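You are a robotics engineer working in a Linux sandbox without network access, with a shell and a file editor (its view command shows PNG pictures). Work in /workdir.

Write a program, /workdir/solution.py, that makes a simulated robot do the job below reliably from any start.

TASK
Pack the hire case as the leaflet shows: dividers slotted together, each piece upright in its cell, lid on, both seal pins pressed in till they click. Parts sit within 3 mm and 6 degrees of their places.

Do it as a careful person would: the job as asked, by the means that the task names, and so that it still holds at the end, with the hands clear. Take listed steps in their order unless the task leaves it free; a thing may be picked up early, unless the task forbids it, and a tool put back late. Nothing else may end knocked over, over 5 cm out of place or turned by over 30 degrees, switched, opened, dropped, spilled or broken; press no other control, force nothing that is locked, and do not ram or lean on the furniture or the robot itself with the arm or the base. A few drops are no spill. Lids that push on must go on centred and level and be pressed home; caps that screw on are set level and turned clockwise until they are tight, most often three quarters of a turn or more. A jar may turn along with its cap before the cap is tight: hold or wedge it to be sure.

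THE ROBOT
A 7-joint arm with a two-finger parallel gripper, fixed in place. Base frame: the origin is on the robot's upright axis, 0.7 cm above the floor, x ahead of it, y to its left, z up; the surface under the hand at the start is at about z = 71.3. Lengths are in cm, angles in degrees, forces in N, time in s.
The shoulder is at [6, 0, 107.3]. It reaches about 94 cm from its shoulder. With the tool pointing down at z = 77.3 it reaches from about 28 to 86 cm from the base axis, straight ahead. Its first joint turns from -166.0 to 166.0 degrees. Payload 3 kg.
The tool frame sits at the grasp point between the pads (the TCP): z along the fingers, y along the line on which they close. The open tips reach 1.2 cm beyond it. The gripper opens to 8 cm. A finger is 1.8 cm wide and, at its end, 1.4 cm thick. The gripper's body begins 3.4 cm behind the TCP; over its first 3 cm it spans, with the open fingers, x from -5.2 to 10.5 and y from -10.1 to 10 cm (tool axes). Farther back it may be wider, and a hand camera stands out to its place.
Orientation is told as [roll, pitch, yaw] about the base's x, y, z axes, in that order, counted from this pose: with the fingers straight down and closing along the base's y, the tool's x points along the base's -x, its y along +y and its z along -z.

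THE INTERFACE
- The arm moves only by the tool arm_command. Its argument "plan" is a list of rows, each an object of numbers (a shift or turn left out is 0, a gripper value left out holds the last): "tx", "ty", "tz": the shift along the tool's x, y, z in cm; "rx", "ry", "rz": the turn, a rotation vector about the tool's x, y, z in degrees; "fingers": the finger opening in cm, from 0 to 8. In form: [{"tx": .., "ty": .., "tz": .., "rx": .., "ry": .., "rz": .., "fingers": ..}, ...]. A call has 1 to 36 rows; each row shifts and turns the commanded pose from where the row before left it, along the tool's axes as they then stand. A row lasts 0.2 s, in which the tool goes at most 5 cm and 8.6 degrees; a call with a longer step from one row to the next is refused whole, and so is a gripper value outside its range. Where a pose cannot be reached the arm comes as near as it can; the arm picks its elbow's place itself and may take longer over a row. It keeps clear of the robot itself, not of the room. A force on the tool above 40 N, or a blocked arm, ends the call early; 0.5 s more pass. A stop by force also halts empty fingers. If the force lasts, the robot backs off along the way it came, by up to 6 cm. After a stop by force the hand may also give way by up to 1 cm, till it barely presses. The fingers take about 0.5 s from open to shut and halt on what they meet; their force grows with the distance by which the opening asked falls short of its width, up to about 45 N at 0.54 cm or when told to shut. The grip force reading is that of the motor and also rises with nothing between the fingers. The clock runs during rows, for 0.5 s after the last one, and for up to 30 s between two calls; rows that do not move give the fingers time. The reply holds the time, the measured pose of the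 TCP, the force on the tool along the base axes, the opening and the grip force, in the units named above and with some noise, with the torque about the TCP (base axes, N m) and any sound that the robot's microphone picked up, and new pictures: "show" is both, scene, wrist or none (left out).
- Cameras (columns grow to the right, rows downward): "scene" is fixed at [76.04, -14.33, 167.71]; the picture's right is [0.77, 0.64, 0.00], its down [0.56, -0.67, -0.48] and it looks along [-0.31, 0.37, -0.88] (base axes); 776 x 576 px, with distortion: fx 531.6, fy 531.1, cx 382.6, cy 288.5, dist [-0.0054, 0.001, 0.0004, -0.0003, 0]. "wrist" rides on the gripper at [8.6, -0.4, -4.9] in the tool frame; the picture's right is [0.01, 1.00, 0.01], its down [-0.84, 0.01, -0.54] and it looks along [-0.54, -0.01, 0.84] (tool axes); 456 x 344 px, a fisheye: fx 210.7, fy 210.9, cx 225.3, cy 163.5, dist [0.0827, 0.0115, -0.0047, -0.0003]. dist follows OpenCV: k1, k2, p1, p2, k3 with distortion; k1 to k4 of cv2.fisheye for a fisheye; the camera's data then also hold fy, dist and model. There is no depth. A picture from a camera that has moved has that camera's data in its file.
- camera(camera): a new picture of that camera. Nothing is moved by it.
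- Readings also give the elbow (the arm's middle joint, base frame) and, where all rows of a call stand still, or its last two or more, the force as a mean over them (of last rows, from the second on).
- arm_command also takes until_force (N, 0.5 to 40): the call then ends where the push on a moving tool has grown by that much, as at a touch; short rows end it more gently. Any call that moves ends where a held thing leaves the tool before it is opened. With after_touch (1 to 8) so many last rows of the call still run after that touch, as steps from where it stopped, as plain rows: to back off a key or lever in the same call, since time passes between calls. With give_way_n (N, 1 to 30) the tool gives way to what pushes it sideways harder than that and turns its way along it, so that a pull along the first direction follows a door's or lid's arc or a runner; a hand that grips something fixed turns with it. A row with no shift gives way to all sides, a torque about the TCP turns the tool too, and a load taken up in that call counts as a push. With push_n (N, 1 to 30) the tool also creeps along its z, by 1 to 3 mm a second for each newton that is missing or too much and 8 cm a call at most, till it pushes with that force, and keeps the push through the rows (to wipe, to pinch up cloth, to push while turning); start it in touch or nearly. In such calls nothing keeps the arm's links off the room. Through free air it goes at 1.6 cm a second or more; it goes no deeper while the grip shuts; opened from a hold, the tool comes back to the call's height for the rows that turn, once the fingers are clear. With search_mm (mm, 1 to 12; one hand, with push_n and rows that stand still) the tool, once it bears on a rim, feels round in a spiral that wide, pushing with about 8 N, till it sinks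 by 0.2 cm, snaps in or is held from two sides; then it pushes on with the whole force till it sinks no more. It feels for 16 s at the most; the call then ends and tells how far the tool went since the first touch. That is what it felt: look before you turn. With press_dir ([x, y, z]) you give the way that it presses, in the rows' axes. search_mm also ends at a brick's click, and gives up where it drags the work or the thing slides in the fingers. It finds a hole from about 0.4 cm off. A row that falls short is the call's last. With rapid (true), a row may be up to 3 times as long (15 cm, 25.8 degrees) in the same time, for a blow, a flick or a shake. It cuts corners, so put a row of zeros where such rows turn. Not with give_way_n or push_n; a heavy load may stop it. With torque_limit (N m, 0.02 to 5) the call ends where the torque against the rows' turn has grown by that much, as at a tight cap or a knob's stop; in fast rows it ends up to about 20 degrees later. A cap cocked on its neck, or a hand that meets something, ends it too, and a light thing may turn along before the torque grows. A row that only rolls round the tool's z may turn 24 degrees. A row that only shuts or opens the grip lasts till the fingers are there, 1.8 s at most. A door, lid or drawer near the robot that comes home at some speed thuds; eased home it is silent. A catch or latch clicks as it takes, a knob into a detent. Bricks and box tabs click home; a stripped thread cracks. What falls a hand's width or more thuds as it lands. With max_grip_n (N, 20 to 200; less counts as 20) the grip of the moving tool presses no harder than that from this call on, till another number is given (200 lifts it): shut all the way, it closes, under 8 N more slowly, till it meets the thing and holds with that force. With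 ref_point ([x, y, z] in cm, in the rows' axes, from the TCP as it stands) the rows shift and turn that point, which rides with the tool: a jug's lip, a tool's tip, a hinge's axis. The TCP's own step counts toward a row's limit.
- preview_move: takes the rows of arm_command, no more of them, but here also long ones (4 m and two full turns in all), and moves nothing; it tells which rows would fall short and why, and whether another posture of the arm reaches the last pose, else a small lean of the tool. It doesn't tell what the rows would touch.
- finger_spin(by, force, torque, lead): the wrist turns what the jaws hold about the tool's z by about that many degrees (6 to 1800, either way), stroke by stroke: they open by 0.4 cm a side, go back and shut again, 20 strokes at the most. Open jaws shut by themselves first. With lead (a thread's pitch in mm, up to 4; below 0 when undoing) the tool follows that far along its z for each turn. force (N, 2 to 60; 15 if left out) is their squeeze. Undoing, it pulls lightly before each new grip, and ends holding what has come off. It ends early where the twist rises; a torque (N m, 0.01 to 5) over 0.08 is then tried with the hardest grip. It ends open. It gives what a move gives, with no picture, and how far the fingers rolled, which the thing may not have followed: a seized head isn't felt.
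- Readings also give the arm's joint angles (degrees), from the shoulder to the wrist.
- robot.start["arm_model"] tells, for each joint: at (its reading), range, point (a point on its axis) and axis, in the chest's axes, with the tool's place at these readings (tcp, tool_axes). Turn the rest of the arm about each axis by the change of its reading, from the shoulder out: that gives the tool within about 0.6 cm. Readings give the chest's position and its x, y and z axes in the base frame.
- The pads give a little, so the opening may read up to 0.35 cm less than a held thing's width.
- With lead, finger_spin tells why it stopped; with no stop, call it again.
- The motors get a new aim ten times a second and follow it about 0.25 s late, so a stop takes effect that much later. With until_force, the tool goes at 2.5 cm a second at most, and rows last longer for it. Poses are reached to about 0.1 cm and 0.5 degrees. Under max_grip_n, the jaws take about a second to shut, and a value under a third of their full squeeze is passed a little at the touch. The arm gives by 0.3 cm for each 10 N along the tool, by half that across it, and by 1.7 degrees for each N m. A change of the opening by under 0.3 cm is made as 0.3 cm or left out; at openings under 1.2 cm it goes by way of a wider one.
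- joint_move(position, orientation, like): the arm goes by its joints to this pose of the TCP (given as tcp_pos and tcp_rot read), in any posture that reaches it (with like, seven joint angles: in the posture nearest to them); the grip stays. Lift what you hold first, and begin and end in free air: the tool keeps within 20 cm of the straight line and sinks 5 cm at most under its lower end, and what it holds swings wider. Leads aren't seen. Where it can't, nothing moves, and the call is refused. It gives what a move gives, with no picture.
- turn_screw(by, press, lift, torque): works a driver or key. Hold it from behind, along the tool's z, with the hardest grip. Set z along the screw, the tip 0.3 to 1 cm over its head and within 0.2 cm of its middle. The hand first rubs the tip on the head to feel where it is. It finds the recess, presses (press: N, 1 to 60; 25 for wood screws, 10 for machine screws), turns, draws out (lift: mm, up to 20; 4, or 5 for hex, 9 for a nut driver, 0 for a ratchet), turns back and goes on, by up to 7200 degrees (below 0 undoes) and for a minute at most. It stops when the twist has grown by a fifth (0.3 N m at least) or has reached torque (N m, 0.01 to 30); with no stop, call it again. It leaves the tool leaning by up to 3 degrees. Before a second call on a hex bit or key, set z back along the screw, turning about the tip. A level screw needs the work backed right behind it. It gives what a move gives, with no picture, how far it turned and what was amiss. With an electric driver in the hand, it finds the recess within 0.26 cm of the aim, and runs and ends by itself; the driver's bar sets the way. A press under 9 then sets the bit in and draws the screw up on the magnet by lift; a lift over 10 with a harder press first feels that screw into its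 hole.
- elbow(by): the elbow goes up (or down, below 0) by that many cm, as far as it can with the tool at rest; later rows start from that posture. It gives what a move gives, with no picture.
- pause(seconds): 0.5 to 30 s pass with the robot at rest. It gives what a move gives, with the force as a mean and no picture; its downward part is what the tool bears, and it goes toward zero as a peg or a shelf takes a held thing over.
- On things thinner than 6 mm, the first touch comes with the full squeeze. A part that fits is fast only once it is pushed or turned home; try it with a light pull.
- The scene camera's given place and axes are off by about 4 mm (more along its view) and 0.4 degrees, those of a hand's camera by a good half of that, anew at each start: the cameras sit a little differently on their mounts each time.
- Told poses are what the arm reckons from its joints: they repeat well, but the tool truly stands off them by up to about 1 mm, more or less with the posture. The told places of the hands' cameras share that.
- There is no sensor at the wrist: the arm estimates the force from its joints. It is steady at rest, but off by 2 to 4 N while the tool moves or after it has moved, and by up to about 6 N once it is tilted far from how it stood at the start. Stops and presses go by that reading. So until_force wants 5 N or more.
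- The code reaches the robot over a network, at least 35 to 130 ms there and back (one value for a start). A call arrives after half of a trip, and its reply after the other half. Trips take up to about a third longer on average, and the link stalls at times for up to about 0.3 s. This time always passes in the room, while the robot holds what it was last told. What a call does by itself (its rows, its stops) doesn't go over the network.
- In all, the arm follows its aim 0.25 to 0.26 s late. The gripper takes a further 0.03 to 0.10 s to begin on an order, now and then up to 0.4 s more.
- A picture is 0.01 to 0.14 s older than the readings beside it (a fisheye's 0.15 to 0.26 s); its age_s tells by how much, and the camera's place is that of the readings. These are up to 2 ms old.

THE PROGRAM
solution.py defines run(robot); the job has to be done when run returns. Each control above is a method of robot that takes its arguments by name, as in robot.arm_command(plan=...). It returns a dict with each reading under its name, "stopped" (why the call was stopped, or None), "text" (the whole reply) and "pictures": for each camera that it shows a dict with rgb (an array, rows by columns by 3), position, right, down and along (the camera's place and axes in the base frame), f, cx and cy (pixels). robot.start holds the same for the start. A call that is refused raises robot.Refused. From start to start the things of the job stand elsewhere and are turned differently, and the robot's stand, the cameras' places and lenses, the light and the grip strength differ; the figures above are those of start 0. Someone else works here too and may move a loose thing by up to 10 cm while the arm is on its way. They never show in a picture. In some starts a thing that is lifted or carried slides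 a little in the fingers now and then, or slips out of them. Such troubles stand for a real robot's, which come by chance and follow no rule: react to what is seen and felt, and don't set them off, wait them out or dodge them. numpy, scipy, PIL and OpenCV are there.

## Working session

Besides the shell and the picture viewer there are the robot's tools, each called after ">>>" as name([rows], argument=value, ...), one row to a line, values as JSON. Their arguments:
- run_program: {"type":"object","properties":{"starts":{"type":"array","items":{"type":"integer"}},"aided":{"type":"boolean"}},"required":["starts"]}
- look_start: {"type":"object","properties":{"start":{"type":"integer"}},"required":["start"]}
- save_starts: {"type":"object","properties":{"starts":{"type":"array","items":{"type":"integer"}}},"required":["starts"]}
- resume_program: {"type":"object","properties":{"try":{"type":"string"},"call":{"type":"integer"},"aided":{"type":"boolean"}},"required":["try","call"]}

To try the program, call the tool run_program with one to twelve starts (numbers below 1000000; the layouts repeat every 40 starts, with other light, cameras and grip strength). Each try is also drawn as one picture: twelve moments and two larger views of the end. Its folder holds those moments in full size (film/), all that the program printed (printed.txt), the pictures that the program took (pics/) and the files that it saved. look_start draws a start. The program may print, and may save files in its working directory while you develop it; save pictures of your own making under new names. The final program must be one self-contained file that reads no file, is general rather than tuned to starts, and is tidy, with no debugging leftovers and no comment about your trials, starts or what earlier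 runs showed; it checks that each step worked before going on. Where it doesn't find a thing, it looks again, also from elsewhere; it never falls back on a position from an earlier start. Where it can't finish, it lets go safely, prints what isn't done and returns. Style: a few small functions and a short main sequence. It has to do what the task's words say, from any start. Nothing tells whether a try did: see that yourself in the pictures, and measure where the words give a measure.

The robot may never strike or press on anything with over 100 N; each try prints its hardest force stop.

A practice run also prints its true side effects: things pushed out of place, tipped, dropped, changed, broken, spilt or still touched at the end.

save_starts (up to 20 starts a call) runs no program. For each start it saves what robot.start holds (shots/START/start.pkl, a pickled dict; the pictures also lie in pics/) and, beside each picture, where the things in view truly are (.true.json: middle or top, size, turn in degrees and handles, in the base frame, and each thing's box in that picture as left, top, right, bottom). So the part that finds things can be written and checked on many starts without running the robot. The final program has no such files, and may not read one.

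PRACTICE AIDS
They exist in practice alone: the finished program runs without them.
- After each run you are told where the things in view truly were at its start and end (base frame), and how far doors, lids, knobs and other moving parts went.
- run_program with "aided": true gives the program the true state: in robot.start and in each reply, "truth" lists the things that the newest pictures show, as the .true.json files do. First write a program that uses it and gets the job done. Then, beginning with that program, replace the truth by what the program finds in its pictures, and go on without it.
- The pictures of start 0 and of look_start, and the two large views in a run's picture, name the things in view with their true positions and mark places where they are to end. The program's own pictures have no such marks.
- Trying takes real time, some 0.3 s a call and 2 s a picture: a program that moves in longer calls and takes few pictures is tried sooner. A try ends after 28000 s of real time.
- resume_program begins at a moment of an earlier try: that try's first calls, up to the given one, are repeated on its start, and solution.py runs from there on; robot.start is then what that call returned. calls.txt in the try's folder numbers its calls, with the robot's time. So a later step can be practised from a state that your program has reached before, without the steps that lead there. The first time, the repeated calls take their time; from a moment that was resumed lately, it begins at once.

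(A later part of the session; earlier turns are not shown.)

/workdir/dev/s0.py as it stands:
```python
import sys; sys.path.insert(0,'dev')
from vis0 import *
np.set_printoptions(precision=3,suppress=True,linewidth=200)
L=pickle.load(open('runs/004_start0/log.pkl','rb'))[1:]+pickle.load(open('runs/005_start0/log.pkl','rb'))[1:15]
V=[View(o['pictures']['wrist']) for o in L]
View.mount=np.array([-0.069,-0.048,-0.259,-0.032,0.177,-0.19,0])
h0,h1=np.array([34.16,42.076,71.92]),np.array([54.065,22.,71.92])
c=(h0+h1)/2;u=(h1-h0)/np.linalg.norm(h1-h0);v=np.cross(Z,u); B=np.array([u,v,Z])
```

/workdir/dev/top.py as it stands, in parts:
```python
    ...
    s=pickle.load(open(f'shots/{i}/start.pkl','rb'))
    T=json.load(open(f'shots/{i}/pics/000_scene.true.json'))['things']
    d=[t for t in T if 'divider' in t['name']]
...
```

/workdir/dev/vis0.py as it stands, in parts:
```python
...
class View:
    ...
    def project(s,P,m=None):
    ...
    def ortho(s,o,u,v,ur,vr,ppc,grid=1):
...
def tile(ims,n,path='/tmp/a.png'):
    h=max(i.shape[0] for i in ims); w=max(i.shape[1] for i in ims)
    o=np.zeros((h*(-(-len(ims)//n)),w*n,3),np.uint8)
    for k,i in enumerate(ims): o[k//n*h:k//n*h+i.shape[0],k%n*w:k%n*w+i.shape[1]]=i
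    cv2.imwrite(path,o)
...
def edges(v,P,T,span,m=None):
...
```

>>> run_program(starts=[0], aided=true)

```text
start 0: the program ran to its end; ended at 92 s after 44 calls; force stops 0; side effects: none; picture: runs/007_start0/film.png
truly, at the start (base frame, cm): long divider middle [15.4, 44.8, 73.8], turned 135.0 degrees; long divider middle [17.2, 46.6, 73.8], turned 135.0 degrees; short divider middle [10.0, 39.5, 73.8], turned 135.0 degrees; short divider middle [12.3, 39.4, 73.8], turned 135.0 degrees; short divider middle [13.6, 43.1, 73.8], turned 135.0 degrees; shot glass middle [24.2, 20.6, 74.5], turned -178.0 degrees; shot glass middle [32.1, 12.3, 74.5], turned 31.0 degrees; shot glass middle [72.3, 13.3, 74.8], turned 153.0 degrees; shot glass middle [62.0, 34.0, 74.5], turned 35.0 degrees; votive glass middle [58.7, -12.7, 74.1], turned -154.0 degrees; votive glass middle [76.4, 5.2, 74.1], turned -153.0 degrees; votive glass middle [65.1, 25.0, 74.7], turned -31.0 degrees; votive glass middle [47.6, 8.6, 74.7], turned 37.0 degrees; sauce pot middle [51.0, -1.2, 74.6], turned 104.0 degrees; sauce pot middle [62.8, -6.5, 74.3], turned 109.0 degrees; sauce pot middle [59.1, 12.3, 74.6], turned 93.0 degrees
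truly, at the end (base frame, cm): long divider middle [15.4, 44.8, 73.8], turned 135.0 degrees; long divider middle [17.2, 46.6, 73.8], turned 135.0 degrees; short divider middle [13.6, 43.1, 73.8], turned 135.0 degrees; shot glass middle [24.2, 20.6, 74.5], turned -178.0 degrees; shot glass middle [32.1, 12.3, 74.5], turned 31.0 degrees; shot glass middle [42.1, 26.1, 75.2], turned -158.0 degrees; shot glass middle [62.0, 34.0, 74.5], turned 35.0 degrees; votive glass middle [58.7, -12.7, 74.1], turned -154.0 degrees; votive glass middle [76.4, 5.2, 74.1], turned -153.0 degrees; votive glass middle [65.1, 25.0, 74.7], turned -31.0 degrees; votive glass middle [51.6, 14.8, 74.7], turned 38.0 degrees; sauce pot middle [51.0, -1.2, 74.6], turned 104.0 degrees; sauce pot middle [62.8, -6.5, 74.3], turned 108.0 degrees; sauce pot middle [59.1, 12.3, 74.6], turned 93.0 degrees; sauce pot middle [79.3, 15.1, 74.4], turned -26.0 degrees; case lid middle [26.4, 53.4, 74.8], turned -42.0 degrees
                                                                                                                                                                                                                                                                                                                                                                                                                                                                                                                                                                                                                                                                                                                                                                                                                                                                                                                                                                                                                                                                                                                                                                                                                                                                                                                                                                                                                                                    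                                                                                                                                                                                                                                                                                                                                                                                                                                                                                                                                                                                                                                                                                                                                                                                                                                                                                                                                                                                                                                                                                                                                              .
```

```bash
cd /workdir; cut -c1-330 runs/007_start0/printed.txt | sed 's/  */ /g'; python3 -c "
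import sys; sys.path.insert(0,'dev')
from vis0 import *
L=pickle.load(open('runs/007_start0/log.pkl','rb'))
tile([o['pictures']['wrist']['rgb'][...,::-1] for o in L[1:]],4)"
```

```text
2.3 [ 6.05 -0.07 11.9 ] err [-0.02 -0.09 -0.1 ] [0.1 0.1 0. ] F [0.3, 1.3, 1.3] w 1.16 0.0 
finger profile
3.3 [ 7.47 -0. 5.14] err [-0.02 0.02 -0.06] [ 0. 0.1 -0.1] F [1.6, 0.8, 1.4] w 1.16 0.0 
8.8 [ 9.64 -0.06 5.21] err [-0.04 -0.04 0.01] [ 0. 0. -0.1] F [-0.6, 2.1, -0.1] w 1.16 0.1 touch {'stopped in row 25': "the force on the tool changed by as much as was asked; the commanded pose now lies on the row's line, as far along as the tool got"}
9.5 [ 7.5 -0.05 4.44] err [-0.03 -0.03 -0.06] [ 0. 0. -0.1] F [0.6, -0.3, 0.2] w 1.16 0.0 
15.2 [ 9.76 -0.02 4.47] err [-0.01 -0.01 -0.03] [ 0. 0. -0.1] F [0.3, 1.3, 0.5] w 1.16 0.1 touch {'stopped in row 26': "the force on the tool changed by as much as was asked; the commanded pose now lies on the row's line, as far along as the tool got"}
15.9 [ 7.48 -0.08 3.68] err [-0.07 -0.04 -0.12] [ 0. 0. -0.1] F [0.7, 0.6, 1.3] w 1.16 0.0 
21.7 [9.78 0.02 3.82] err [0.01 0.01 0.02] [ 0. 0. -0.1] F [-1.2, 1.8, 0.6] w 1.16 0.1 touch {'stopped in row 26': "the force on the tool changed by as much as was asked; the commanded pose now lies on the row's line, as far along as the tool got"}
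22.4 [ 7.51 -0.07 3.07] err [-0.04 -0.06 -0.03] [ 0. 0. -0.1] F [1.6, -0.1, 1.5] w 1.16 0.0 
27.1 [ 9.27 -0.04 3.05] err [-0.03 -0.03 -0.05] [ 0. 0. -0.1] F [-0.1, 1.7, 0.3] w 1.16 0.1 touch {'stopped in row 21': "the force on the tool changed by as much as was asked; the commanded pose now lies on the row's line, as far along as the tool got"}
27.9 [ 7.5 -0. 2.08] err [-0. -0. -0.02] [ 0. 0. -0.1] F [1.5, 1.5, 1.3] w 1.16 0.1 
32.1 [ 9.07 -0.01 2.06] err [-0.01 -0.01 -0.04] [ 0. 0. -0.1] F [-1.7, 0.5, 0.0] w 1.16 0.1 touch {'stopped in row 19': "the force on the tool changed by as much as was asked; the commanded pose now lies on the row's line, as far along as the tool got"}
case fixed?
33.7 [9.39 0.01 2.08] err [-0.07 0.09 -0.02] [-0.1 -0.1 0. ] F [-4.2, 3.6, 3.1] w 1.13 0.0 
34.4 [ 7.58 -0.05 2.06] err [ 0.03 -0.09 -0.04] [ 0. 0. -0.2] F [1.0, 0.2, 0.4] w 1.16 0.1 
35.6 [ 7.44 -0.1 13.91] err [-0.11 -0.03 -0.09] [ 0.1 -0.1 0. ] F [1.4, 0.5, 0.4] w 1.16 0.1 
inside grasp
37.1 [ 19.19 -14.13 10.55] err [-0.01 -0.14 -0.03] [ 0.3 -0.1 -0.1] F [1.2, 1.5, 1.7] w 0.0 34.2 
38.2 [ 19.06 -14.11 7.52] err [-0.09 -0.03 -0.06] [ 0.1 -0.1 -0.1] F [1.8, 1.3, 1.5] w 0.0 35.0 {'mean force': [1.83, 1.42, 1.19]}
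40.2 [ 19.04 -14.11 5.05] err [-0.1 -0.02 -0.03] [ 0.1 -0.1 -0.1] F [1.7, -0.3, 1.4] w 0.0 34.7 
41.7 [ 19.04 -14.12 5.05] err [-0.11 -0.02 -0.03] [ 0.1 -0.1 -0.1] F [1.8, -0.2, 1.4] w 2.99 0.0 {'mean force': [1.86, -0.28, 1.5]}
 TRUE votive glass [17.51 -6.82 2.78] 38.0 0 in hand [-7.29 1.53 2.28]
43.7 [ 19.09 -14.15 9.52] err [-0.09 -0.08 -0.06] [ 0.1 -0.1 -0.1] F [0.6, 0.9, -0.2] w 2.99 0.0 {'mean force': [0.55, 0.89, -0.34]}
 TRUE votive glass [17.51 -6.82 2.78] 38.0 0 in hand [-7.31 1.59 6.75]
46.6 [ 19.09 -14.1 4.94] err [-0.06 -0.04 -0.04] [ 0.1 -0.1 0. ] F [0.7, 1.6, 2.5] w 2.99 0.0 
47.5 [ 19.09 -14.11 4.94] err [-0.07 -0.05 -0.04] [ 0.1 -0.1 -0.1] F [0.5, 1.6, 2.5] w 0.0 34.6 {'mean force': [0.55, 1.53, 2.47]}
 TRUE votive glass [17.51 -6.82 2.78] 38.0 0 in hand [-7.29 1.58 2.17]
48.5 [ 19.06 -14.07 9.54] err [-0.06 0. -0.04] [ 0.1 -0.1 0. ] F [1.5, 1.1, -0.2] w 0.0 34.8 
 TRUE votive glass [17.51 -6.82 2.78] 38.0 0 in hand [-7.24 1.54 6.77]
outside grasp
49.6 [ 19.07 -14.11 13.58] err [-0.08 -0.04 0. ] [-0. -0.1 -0.1] F [0.2, -0.5, 1.3] w 7.02 0.1 {'mean force': [-0.46, -0.35, 1.31]}
51.0 [ 19.1 -14.08 7.53] err [-0.04 -0.04 -0.05] [-0. -0.1 0. ] F [-0.3, -0.1, 1.5] w 7.02 0.1 {'mean force': [0.06, 0.62, 1.04]}
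52.5 [ 19.06 -14.12 5.26] err [-0.1 -0.04 -0.02] [-0. -0.1 -0.1] F [0.8, 1.2, 2.6] w 7.02 0.2 
53.7 [ 19.06 -14.13 5.26] err [-0.1 -0.05 -0.02] [-0. -0.1 -0.1] F [0.7, 1.3, 2.3] w 0.0 32.6 {'mean force': [0.67, 1.23, 2.44]}
 TRUE votive glass [17.51 -6.82 2.78] 38.0 0 in hand [-7.31 1.56 2.49]
55.6 [ 19.1 -14.12 13.59] err [-0.07 -0.07 0.01] [-0. -0.1 0. ] F [0.8, 1.9, 0.0] w 0.0 32.0 {'mean force': [0.57, 1.79, 0.21]}
 TRUE votive glass [17.51 -6.82 2.78] 38.0 0 in hand [-7.29 1.6 10.82]
57.8 [-2.94 -0.1 13.56] err [-0.1 -0.04 -0.04] [-0.2 -0.1 -0.2] F [-0.2, -0.4, 0.7] w 0.0 32.1 {'mean force': [0.13, 0.33, 0.71]}
 TRUE votive glass [17.51 -6.82 2.78] 38.0 0 in hand [19.14 -9.75 10.86]
62.7 [-2.94 -0.05 5.19] err [-0.06 -0. -0.01] [-0.2 0. -0.2] F [-0.6, 0.3, 2.2] w 0.0 32.3 
63.6 [-2.94 -0.05 5.19] err [-0.06 -0. -0.01] [-0.2 0. -0.2] F [-0.4, 0.3, 2.1] w 5.45 0.1 {'mean force': [-0.48, 0.19, 2.22]}
65.0 [-2.9 -0.03 13.62] err [-0.02 -0.01 0.02] [-0.2 -0.1 -0.2] F [0.0, 1.0, -0.7] w 5.45 0.1 {'mean force': [-0.2, 0.82, -0.11]}
 TRUE votive glass [17.51 -6.82 2.78] 38.0 0 in hand [19.17 -9.67 10.92]
67.7 [33.15 6.73 13.82] err [-0.07 -0.06 0.04] [ 0.1 -0.1 0.2] F [-0.9, 1.7, 1.0] w 7.05 0.2 {'mean force': [-0.27, 1.54, 0.63]}
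69.1 [33.16 6.73 7.74] err [-0.06 -0.07 -0.04] [ 0. 0. -0.2] F [0.0, 2.0, 0.8] w 7.05 0.1 {'mean force': [0.25, 1.7, 0.82]}
70.6 [33.19 6.73 5.5 ] err [-0.04 -0.09 0.02] [ 0. 0. -0.2] F [-0.1, 1.8, 1.5] w 7.05 0.0 
71.5 [33.15 6.75 5.48] err [-0.06 -0.05 0. ] [ 0.1 0.1 -0.2] F [-0.4, 2.3, 1.2] w 4.12 44.7 {'mean force': [-0.33, 2.21, 1.31]}
 TRUE shot glass [33.15 6.82 2.88] 153.0 0 in hand [-0.08 -0.01 2.6 ]
73.5 [33.15 6.76 13.81] err [-0.05 -0.04 0.03] [ 0. 0. -0.2] F [1.9, 1.0, -0.4] w 4.12 45.3 {'mean force': [1.62, 1.27, -0.47]}
 TRUE shot glass [33.15 6.97 11.18] 153.0 0 in hand [-0.21 -0.01 2.63]
76.0 [ 2.86 -5.87 13.8 ] err [-0.08 -0.04 0. ] [ 0.1 -0. -0.2] F [0.9, 0.8, -0.3] w 4.12 45.5 {'mean force': [0.21, 0.92, -0.12]}
 TRUE shot glass [ 2.8 -5.75 11.18] -162.0 0 in hand [-0.13 -0.04 2.62]
81.2 [ 2.91 -5.78 5.82] err [ 0.02 -0.01 0. ] [ 0.1 0.1 -0.2] F [0.5, 0.9, 1.7] w 4.03 44.6 touch {'stopped in row 22': "the force on the tool changed by as much as was asked; the commanded pose now lies on the row's line, as far along as the tool got"}
82.1 [ 2.91 -5.78 5.81] err [ 0.02 -0.01 -0.01] [ 0.1 0.1 -0.2] F [0.6, 0.8, 1.8] w 5.42 0.0 {'mean force': [0.53, 0.82, 1.84]}
83.5 [ 2.86 -5.86 13.81] err [-0.07 -0.03 0.01] [ 0.1 -0. -0.2] F [-0.4, 0.5, -0.5] w 5.42 0.0 {'mean force': [-0.57, 0.51, -0.61]}
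 TRUE shot glass [ 2.8 -5.61 3.28] -158.0 0 in hand [-0.2 -0.13 10.53]
reach
86.4 [20.01 -5.06 16.03] err [-0.03 -0.05 0.03] [-0.1 -0.1 -0.2] F [-1.1, 0.9, -0.4] w 5.42 0.1 
89.0 [51.34 9.01 15.98] err [-5.34 1.92 -0.1 ] [-0.2 -0. 0.1] F [-0.4, 0.2, 1.4] w 5.42 0.1 {'out of reach, approached as far as the arm can': 'row 8 (row 8: the arm is stretched; short by 1.2 cm and 0.0 degrees)'}
91.2 [45.79 3.35 16.04] err [-5.27 1.88 -0.04] [-0.2 0.1 0.1] F [-0.7, 1.8, 1.7] w 5.42 0.0 
92.2 [40.1 -2.33 15.96] err [-5.31 1.92 -0.12] [-0.2 -0. 0.1] F [0.8, 1.2, 1.0] w 5.42 0.1 
. 
```

View /tmp/a.png

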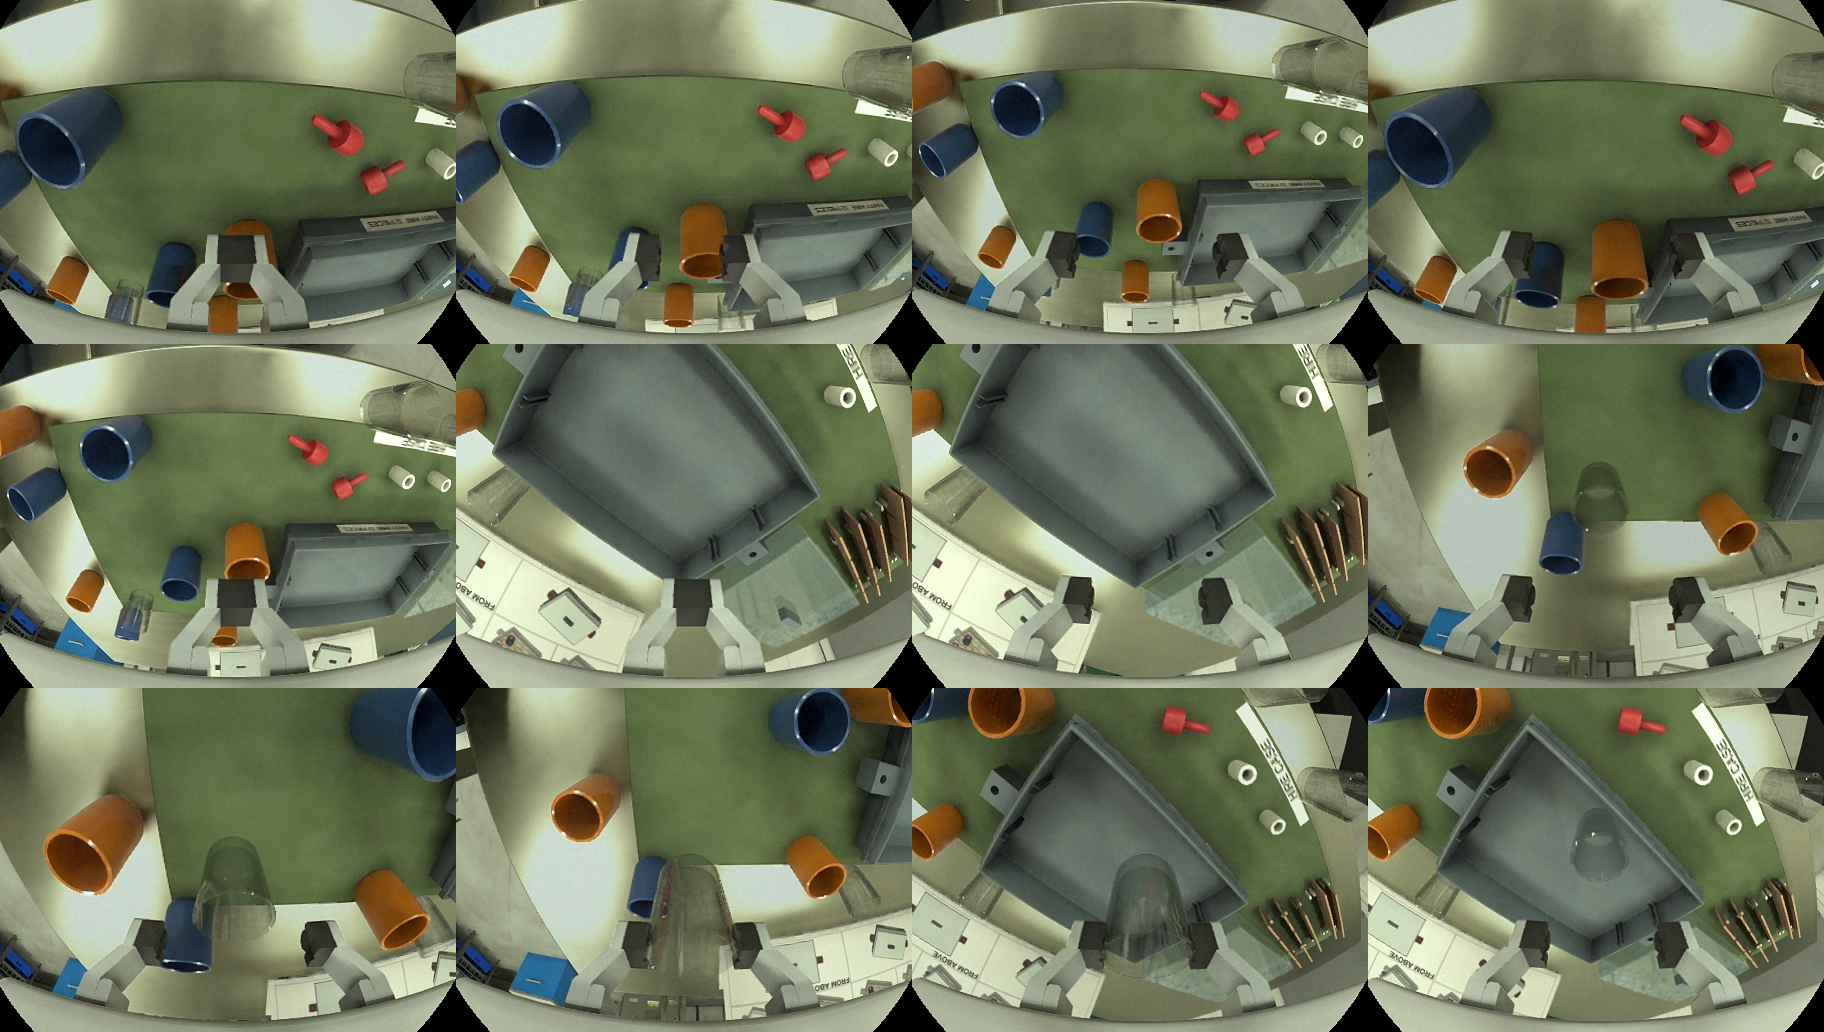

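```bash
cd /workdir; cat > /tmp/t.py <<'E'
exec(open('dev/s0.py').read())
L=pickle.load(open('runs/007_start0/log.pkl','rb'))
w=View(L[-1]['pictures']['wrist'])
def fit(model,x,views,spans=(4,2,1.5,1.5)):
    x=np.array(x,float)
    for sp in spans:
        ob=[(w,)+edges(w,*model(x,w),sp) for w in views]
        def res(x): return np.concatenate([(((w.project(model(x,w)[0])-q)*n).sum(1))[ok] for w,q,n,ok in ob])
        r=least_squares(res,x,loss='cauchy',f_scale=.4); x=r.x
    return x,np.median(abs(r.fun)),len(r.fun)
o=w.ortho(c+3.1*Z,u,v,(13,17),(-1,1),50,0).mean(2); o=cv2.GaussianBlur(o,(0,0),12); j=np.unravel_index(o.argmin(),o.shape); print(13+j[1]/50,1-j[0]/50)
# divider clearances
import json
for i in range(40):
    T=[t for t in json.load(open(f'shots/{i}/pics/000_scene.true.json'))['things'] if 'divider' in t['name']]
    def pts(t):
        a=np.radians(t['yaw']); d=np.array([np.cos(a),np.sin(a)]); return np.array(t['centre'][:2]),d,t['size'][0]/2
    def clear(k,others):
        c0,d,h=pts(T[k]); n=np.array([-d[1],d[0]]); out=[]
        O=np.vstack([pts(T[j])[0]+np.linspace(-1,1,200)[:,None]*pts(T[j])[1]*pts(T[j])[2] for j in others]+[[[999,999]]])-c0
        S=np.arange(-h+.3,h-.29,.1)
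        g=np.array([np.min(np.where(abs(O@d-s)<1.0,abs(O@n),9))-.3 for s in S])
        return g[abs(S)<3.5].max(),g[abs(S)<h-1.5].max(),g.max()
    left=list(range(5)); txt=''
    while left:
        cand=[k for k in left if k<2] or left
        k=max(cand,key=lambda k:clear(k,[j for j in left if j!=k])[1]); left.remove(k); g=clear(k,left)
        if g[0]<2.0: txt+=f' {k}:'+str(np.round(g,1))
    if txt: print(i,txt)
E
python3 /tmp/t.py
```

```text
15.28 0.06000000000000005
0  3:[1.3 1.3 8.7]
2  3:[1.9 2.1 8.7]
4  3:[1.5 1.5 1.5]
9  0:[1.9 8.7 8.7]
10  0:[1.5 1.5 1.5]
14  0:[1.4 8.7 8.7]
16  1:[1.9 2.3 2.3]
17  0:[1.5 8.7 8.7]
20  0:[1.8 8.7 8.7]
21  3:[1.5 1.5 8.7]
24  1:[1.5 1.6 1.6]
27  0:[1.4 1.4 1.4]
29  4:[1.7 8.7 8.7]
```

```bash
cd /workdir
mkdir -p src; cat > src/a_base.py <<'E'
"""Packs the hire case: dividers, twelve pieces, the lid and both seal pins.

Lengths are in cm and angles in degrees. The parts' sizes are nominal ones; they are
multiplied by a scale that is measured on the case.
"""
from dataclasses import dataclass, field, replace
from itertools import product

import cv2
import numpy as np
from scipy import ndimage
from scipy.optimize import least_squares
from scipy.spatial.transform import Rotation

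X, Y, Z = np.eye(3)

# The robot.
DOWN = np.diag([-1.0, 1.0, -1.0])
SHOULDER = np.array([6.0, 0.0, 107.3])
WRIST_BEHIND, WRIST_ASIDE, WRIST_REACH = 20.7, 8.8, (21.5, 71.3)
YAW_RANGE = (-108.0, 198.0)     # of the hand, against the arm's heading
TIP, FINGER_WIDTH, FINGER_THICKNESS = 1.2, 1.8, 1.4

# The parts. The case's frame lies on the mat under its middle, with x along the case.
MAT_SIZE, MAT_THICKNESS = np.array([82.8, 33.7]), 0.6
CELL, WALL, FLOOR = 6.0, 0.3, 0.3
RIM = np.array([12.15, 9.15, 4.4])
LEDGE = np.array([12.75, 9.75, 3.2])
LUG = np.array([15.8, 1.5, 3.2])
HOLE_X, HOLE_RADIUS = 14.65, 0.4


class Trouble(Exception):
    """A step didn't work out."""


# ---------------------------------------------------------------- geometry

def unit(v):
    return v / np.maximum(np.linalg.norm(v, axis=-1, keepdims=True), 1e-9)


def norm(v):
    return np.linalg.norm(v, axis=-1)


def flat(v):
    return v * [1.0, 1.0, 0.0]


def turn(vector):
    """The matrix of a rotation vector."""
    return cv2.Rodrigues(np.radians(np.asarray(vector, float)))[0]


def turn_vector(matrix):
    return Rotation.from_matrix(matrix).as_rotvec(degrees=True)


def swing(a, b):
    """The shortest rotation vector that takes direction a to direction b."""
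    axis = np.cross(a, b)
    return unit(axis) * np.degrees(np.arctan2(norm(axis), a @ b))


def heading(v):
    return np.degrees(np.arctan2(v[1], v[0]))


def towards(yaw):
    return turn(yaw * Z)[:, 0]


def wrap(angle, period=360.0):
    return (angle + period / 2) % period - period / 2


@dataclass
class Pose:
    """A place and axes; pose @ pose composes, pose(points) maps points out of the frame."""
    p: np.ndarray
    R: np.ndarray = field(default_factory=lambda: np.eye(3))

    def __call__(self, points):
        return self.p + np.asarray(points) @ self.R.T

    def __matmul__(self, other):
        return Pose(self(other.p), self.R @ other.R)

    def local(self, points):
        return (points - self.p) @ self.R

    def inverse(self):
        return Pose(-self.p @ self.R, self.R.T)

    def shifted(self, by):
        return Pose(self.p + by, self.R)

    def nudged(self, step):
        """Shifted by step[:3] and turned by step[3:6], in its own axes."""
        return self @ Pose(np.asarray(step[:3], float), turn(step[3:6]))

    @property
    def yaw(self):
        return heading(self.R[:, 0])


def grid(xs, ys, z=0.0):
    """Points on a level plane, as rows (y) by columns (x) by 3."""
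    x, y = np.meshgrid(xs, ys)
    return np.stack([x, y, np.full(x.shape, z)], -1)


# ---------------------------------------------------------------- pictures

def sample(image, pixels):
    """The image's values at pixels of any shape, interpolated."""
    spots = pixels.reshape(-1, 2).astype(np.float32)
    padded = np.pad(spots, ((0, -len(spots) % 512 or 512), (0, 0))).reshape(-1, 512, 2)
    values = cv2.remap(image, padded, None, cv2.INTER_LINEAR, borderMode=cv2.BORDER_REPLICATE)
    values = values.reshape((-1,) + image.shape[2:])[:len(spots)]
    return values.reshape(pixels.shape[:-1] + image.shape[2:])


class View:
    """A picture with its camera. Colours are logarithms, so that light only adds to them."""

    def __init__(self, picture, mount=None, tool=None, opening=None):
        self.data, self.tool = picture, tool
        self.mount = np.zeros(6) if mount is None else mount
        axes = np.array([picture["right"], picture["down"], picture["along"]]).T
        self.told = Pose(np.array(picture["position"]), Rotation.from_matrix(axes).as_matrix())
        self.colour = cv2.GaussianBlur(np.log(picture["rgb"].astype(np.float32) + 12), (0, 0), 0.6)
        self.clear = self._clear_pixels(opening)

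    @property
    def camera(self):
        return self.told.nudged(self.mount)

    def project(self, points):
        x, y, z = np.moveaxis(self.camera.local(points), -1, 0)
        data, k = self.data, self.data["dist"]
        r = np.hypot(x, y) + 1e-9
        if data["model"] == "fisheye":
            t = np.minimum(np.arctan2(r, z), 1.5)
            gain = t * np.polyval([k[3], k[2], k[1], k[0], 1], t * t) / r
        else:
            t = np.minimum(r / np.maximum(z, 1e-3), 1.5)
            gain = t * np.polyval([k[4], k[1], k[0], 1], t * t) / r
        return np.stack([data["f"] * gain * x + data["cx"], data["fy"] * gain * y + data["cy"]], -1)

    def shows(self, pixels):
        return sample(self.clear, pixels) > 0.99

    def blot(self, mask, points):
        """Zeroes the mask where the convex hull of the points appears."""
        hull = cv2.convexHull(np.round(self.project(points)).astype(np.int32))
        cv2.fillConvexPoly(mask, hull, 0)

    def _clear_pixels(self, opening):
        """1 where the picture shows the room: not its border, its black corners or the hand."""
        dark = cv2.blur(self.data["rgb"].max(2), (5, 5)) < 12
        patches = ndimage.label(dark)[0]
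        corners = patches[[0, 0, -1, -1], [0, -1, 0, -1]]
        mask = np.float32(~(dark & np.isin(patches, corners)))
        if self.tool is not None:
            for solid in hand_solids(opening):
                self.blot(mask, self.tool(solid))
        return cv2.erode(mask, np.ones((9, 9)), borderValue=0)


def box_corners(xs, ys, zs):
    return np.array(list(product(xs, ys, zs)), float)


def hand_solids(opening):
    """Convex pieces of the fingers and of the palm, in the tool's frame."""
    solids = [box_corners((-2.4, 2.4), (y, y + 2), (-3.4, -7)) for y in range(-10, 10, 2)]
    for side in (-1, 1):
        inner = opening / 2 - 0.1
        tip = box_corners((-1, 1), side * (inner + np.array([0, 1.7])), (TIP, -0.9))
        root = box_corners((-1.2, 1.2), side * (inner + np.array([0, 2.9])), (-2.4, -3.8))
        solids += [tip, np.vstack([tip[1::2], root])]
    return solids


# ---------------------------------------------------------------- the arm

def hand(yaw, pitch=0.0):
    """The tool's axes with the camera facing yaw; pitch raises the camera's side."""
    return turn(yaw * Z) @ turn(pitch * Y) @ DOWN


def outward(point):
    return heading(point - SHOULDER)


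def polar(pose):
    """A tool pose as heading, radius, height, the hand's own yaw and its lean."""
    azimuth = outward(pose.p)
    axes = turn(-azimuth * Z) @ pose.R
    lean = swing(-Z, axes[:, 2])
    middle = np.mean(YAW_RANGE)
    yaw = wrap(heading(-(turn(-lean) @ axes)[:, 0]) - middle) + middle
    return np.array([azimuth, norm(flat(pose.p - SHOULDER)), pose.p[2], yaw, *lean[:2]])


def from_polar(values):
    azimuth, radius, height, yaw, *lean = values
    return Pose(flat(SHOULDER) + radius * towards(azimuth) + height * Z,
                turn(azimuth * Z) @ turn([*lean, 0]) @ hand(yaw))


def stretch(pose):
    """The distance from the shoulder to the wrist."""
    along = pose.R[:, 2]
    behind = pose.p - WRIST_BEHIND * along - SHOULDER
    return norm(behind - WRIST_ASIDE * unit(behind - (behind @ along) * along))


def reachable(pose):
    return (WRIST_REACH[0] < stretch(pose) < WRIST_REACH[1]
            and YAW_RANGE[0] < polar(pose)[3] < YAW_RANGE[1])


def within_reach(pose):
    """The pose, moved towards or away from the robot as far as the arm's length asks."""
    out = towards(outward(pose.p))
    for _ in range(60):
        excess = stretch(pose) - np.clip(stretch(pose), *WRIST_REACH)
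        if abs(excess) < 0.01:
            break
        pose = pose.shifted(-excess * out)
    return pose


def straight(start, end, step):
    """Poses along a straight line, one for each row."""
    spin = turn_vector(start.R.T @ end.R)
    count = int(max(norm(end.p - start.p) / step, norm(spin) / min(8.0, 8 * step))) + 1
    return [Pose(start.p + t * (end.p - start.p), start.R @ turn(t * spin))
            for t in np.arange(1, count + 1) / count]


def sweep(start, end):
    """Poses on an arc round the robot, on which the last joint stays in its range."""
    a, b = polar(start), polar(end)
    change = b - a
    way = norm([np.radians(change[0]) * max(a[1], b[1]), change[1], change[2]])
    spin = abs(change[0] + change[3]) + norm(change[4:])
    count = int(max(way / 4.4, spin / 7.8)) + 1
    knots = [within_reach(from_polar(a + change * i / count)) for i in range(1, count)]
    return [pose for p, q in zip([start] + knots, knots + [end]) for pose in straight(p, q, 4.9)]


class Arm:
    """Moves the tool by absolute poses and keeps the latest readings."""

    def __init__(self, robot):
        self.robot = robot
        self.mount = np.zeros(6)        # correction of the hand camera's told pose
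        self._read(robot.start)
        self.aim = self.pose
        self.eye = self.pose.local(np.array(robot.start["pictures"]["wrist"]["position"]))

    def _read(self, reply):
        self.reply, self.opening = reply, reply["width"]
        turned = Rotation.from_euler("xyz", reply["tcp_rot"], degrees=True).as_matrix()
        self.pose = Pose(np.array(reply["tcp_pos"], float), turned @ DOWN)

    def follow(self, poses, fingers=None, show="none", **options):
        """Runs through the poses. Returns whether it got to the last one."""
        for first in range(0, len(poses), 36):
            rows = []
            for pose in poses[first:first + 36]:
                step = self.aim.inverse() @ pose
                values = map(float, [*step.p, *turn_vector(step.R)])
                rows.append(dict(zip(("tx", "ty", "tz", "rx", "ry", "rz"), values)))
                self.aim = pose
            if fingers is not None:
                rows[0]["fingers"] = float(np.clip(fingers, 0, 8))
            last = first + 36 >= len(poses)
            self._read(self.robot.arm_command(plan=rows, show=show if last else "none", **options))
            if self.reply["stopped"] or "out of reach" in self.reply["text"]:
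                self.aim = self.pose
                return False
        return True

    def line(self, pose, step=4.5, **options):
        return self.follow(straight(self.aim, pose, step), **options)

    def route(self, pose, height):
        """Poses that lead up to the height, across and down to the pose."""
        up = within_reach(self.aim.shifted(max(height - self.aim.p[2], 0) * Z))
        over = within_reach(pose.shifted(max(height - pose.p[2], 0) * Z))
        return straight(self.aim, up, 3.0) + sweep(up, over) + straight(over, pose, 2.5)

    def travel(self, pose, height, **options):
        if not self.follow(self.route(pose, height), **options):
            raise Trouble(self.reply["stopped"] or "a pose is out of reach")

    def look(self, pose, height, **options):
        """Travels to the pose and returns the hand camera's view from there."""
        if not self.follow(self.route(pose, height) + [pose], show="wrist", **options):
            raise Trouble(self.reply["stopped"] or "a pose is out of reach")
        return View(self.reply["pictures"]["wrist"], self.mount, self.pose, self.opening)

    def camera_at(self, point, yaw, pitch):
        """The tool's pose that puts the hand camera at the point."""
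        axes = hand(yaw, pitch)
        return Pose(point - axes @ self.eye, axes)

    def vantage(self, target, distance, yaws=(0, 40, -40), slant=10):
        """A reachable pose whose camera looks down on the target, as near to the slant as can be."""
        for extra, yaw, ahead in product((0, 8, -8, 16, -16, 24, 32, 40), yaws, (28, 38, 18)):
            facing = outward(target) + yaw
            ray = turn(facing * Z) @ turn(-(slant + extra) * Y) @ -Z
            pose = self.camera_at(target - distance * ray, facing, ahead - slant - extra)
            if reachable(pose):
                return pose
        return within_reach(Pose(target + distance * Z / 2, hand(outward(target), -15)))
E
cat > src/b_case.py <<'E'


# ---------------------------------------------------------------- finding the mat and the case

GREEN = np.array([-0.4, 1.0, -0.6], np.float32)


def plan_view(views, points, feature):
    """A feature of the colours at the points, averaged over the views that show them."""
    total, weight = 0.0, 0.0
    for view in views:
        pixels = view.project(points)
        shown = view.shows(pixels)
        if shown.any():
            values = feature(sample(cv2.blur(view.colour, (3, 3)), pixels), shown)
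            total, weight = total + values * shown, weight + shown
    return np.float32(total / np.maximum(weight, 1) + np.zeros(points.shape[:-1]))


def greenness(colours, shown):
    """1 on the mat and -1 on the grey things around it."""
    green = colours @ GREEN
    grey, full = np.percentile(green[shown], [40, 96])
    return np.clip(4 * (green - grey) / max(full - grey, 0.05) - 2, -1, 1)


def match_shape(image, points, shape, reach, yaws):
    """Slides and turns the weights shape(x, y) over a plan view: the best score and pose."""
    step = norm(points[0, 1] - points[0, 0])
    offsets = np.arange(-int(reach / step), int(reach / step) + 1) * step
    best = (-np.inf, None)
    for yaw in yaws:
        x, y, _ = np.moveaxis(grid(offsets, offsets) @ turn(yaw * Z), -1, 0)
        weights = np.float32(shape(x, y))
        scores = cv2.filter2D(image, -1, weights / np.abs(weights).sum(), borderType=cv2.BORDER_CONSTANT)
        at = np.unravel_index(scores.argmax(), scores.shape)
        if scores[at] > best[0]:
            best = (scores[at], Pose(points[at], turn(yaw * Z)))
    return best


def outside(x, y, half):
    """How far points lie outside a rectangle round the origin; below 0 within it."""
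    dx, dy = np.abs(x) - half[0], np.abs(y) - half[1]
    return np.hypot(np.maximum(dx, 0), np.maximum(dy, 0)) + np.minimum(np.maximum(dx, dy), 0)


def facing_away(pose):
    """The pose or its half turn, whichever has its y pointing away from the robot."""
    return pose if pose.R[:, 1] @ (pose.p - SHOULDER) > 0 else pose.nudged([0, 0, 0, 0, 0, 180])


def spot_mat(views, height):
    """The rough pose of the green mat, or None."""
    def shape(x, y):
        out = outside(x, y, MAT_SIZE / 2)
        return np.where(out < 0, 0.3 + 0.7 * (out > -5), -1.0 * (out < 6))

    points = grid(np.arange(-35, 115.0), np.arange(-85, 110.0), height)
    score, pose = match_shape(plan_view(views, points, greenness), points, shape, 54, range(0, 180, 3))
    return facing_away(pose) if score > 0.15 else None
E
cat > dev/mk.sh <<'E'
#!/bin/bash
# mk.sh [extra files] : builds sol.py and solution.py
cd /workdir; cat src/*.py > sol.py; cat sol.py "$@" > solution.py; python3 -m py_compile solution.py
E
chmod +x dev/mk.sh; dev/mk.sh
cat > /tmp/t.py <<'E'
import sys,pickle,time; sys.path[:0]=['dev','.']
from sol import *
from vis0 import tile
ims=[]
for i in range(40):
    s=pickle.load(open(f'shots/{i}/start.pkl','rb'))
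    class R: start=s
    a=Arm(R); t=time.time()
    vs=[View(s['pictures']['scene']),View(s['pictures']['wrist'],a.mount,a.pose,a.opening)]
    m=spot_mat(vs,72.5)
    q=vs[0].project(m(grid(np.arange(-50,50,1/3),np.arange(25,-25,-1/3))))
    im=sample(vs[0].data['rgb'],q)[...,::-1].copy(); cv2.rectangle(im,(26,24),(274,126),(0,0,255)); ims.append(im)
    if i<2: ims.append(cv2.resize((vs[1].data['rgb'][...,::-1]*(.5+.5*vs[1].clear[...,None])).astype(np.uint8)[115:],(300,150)))
print(time.time()-t); tile(ims,6)
E
python3 /tmp/t.py
```

```text
0.17825722694396973
```

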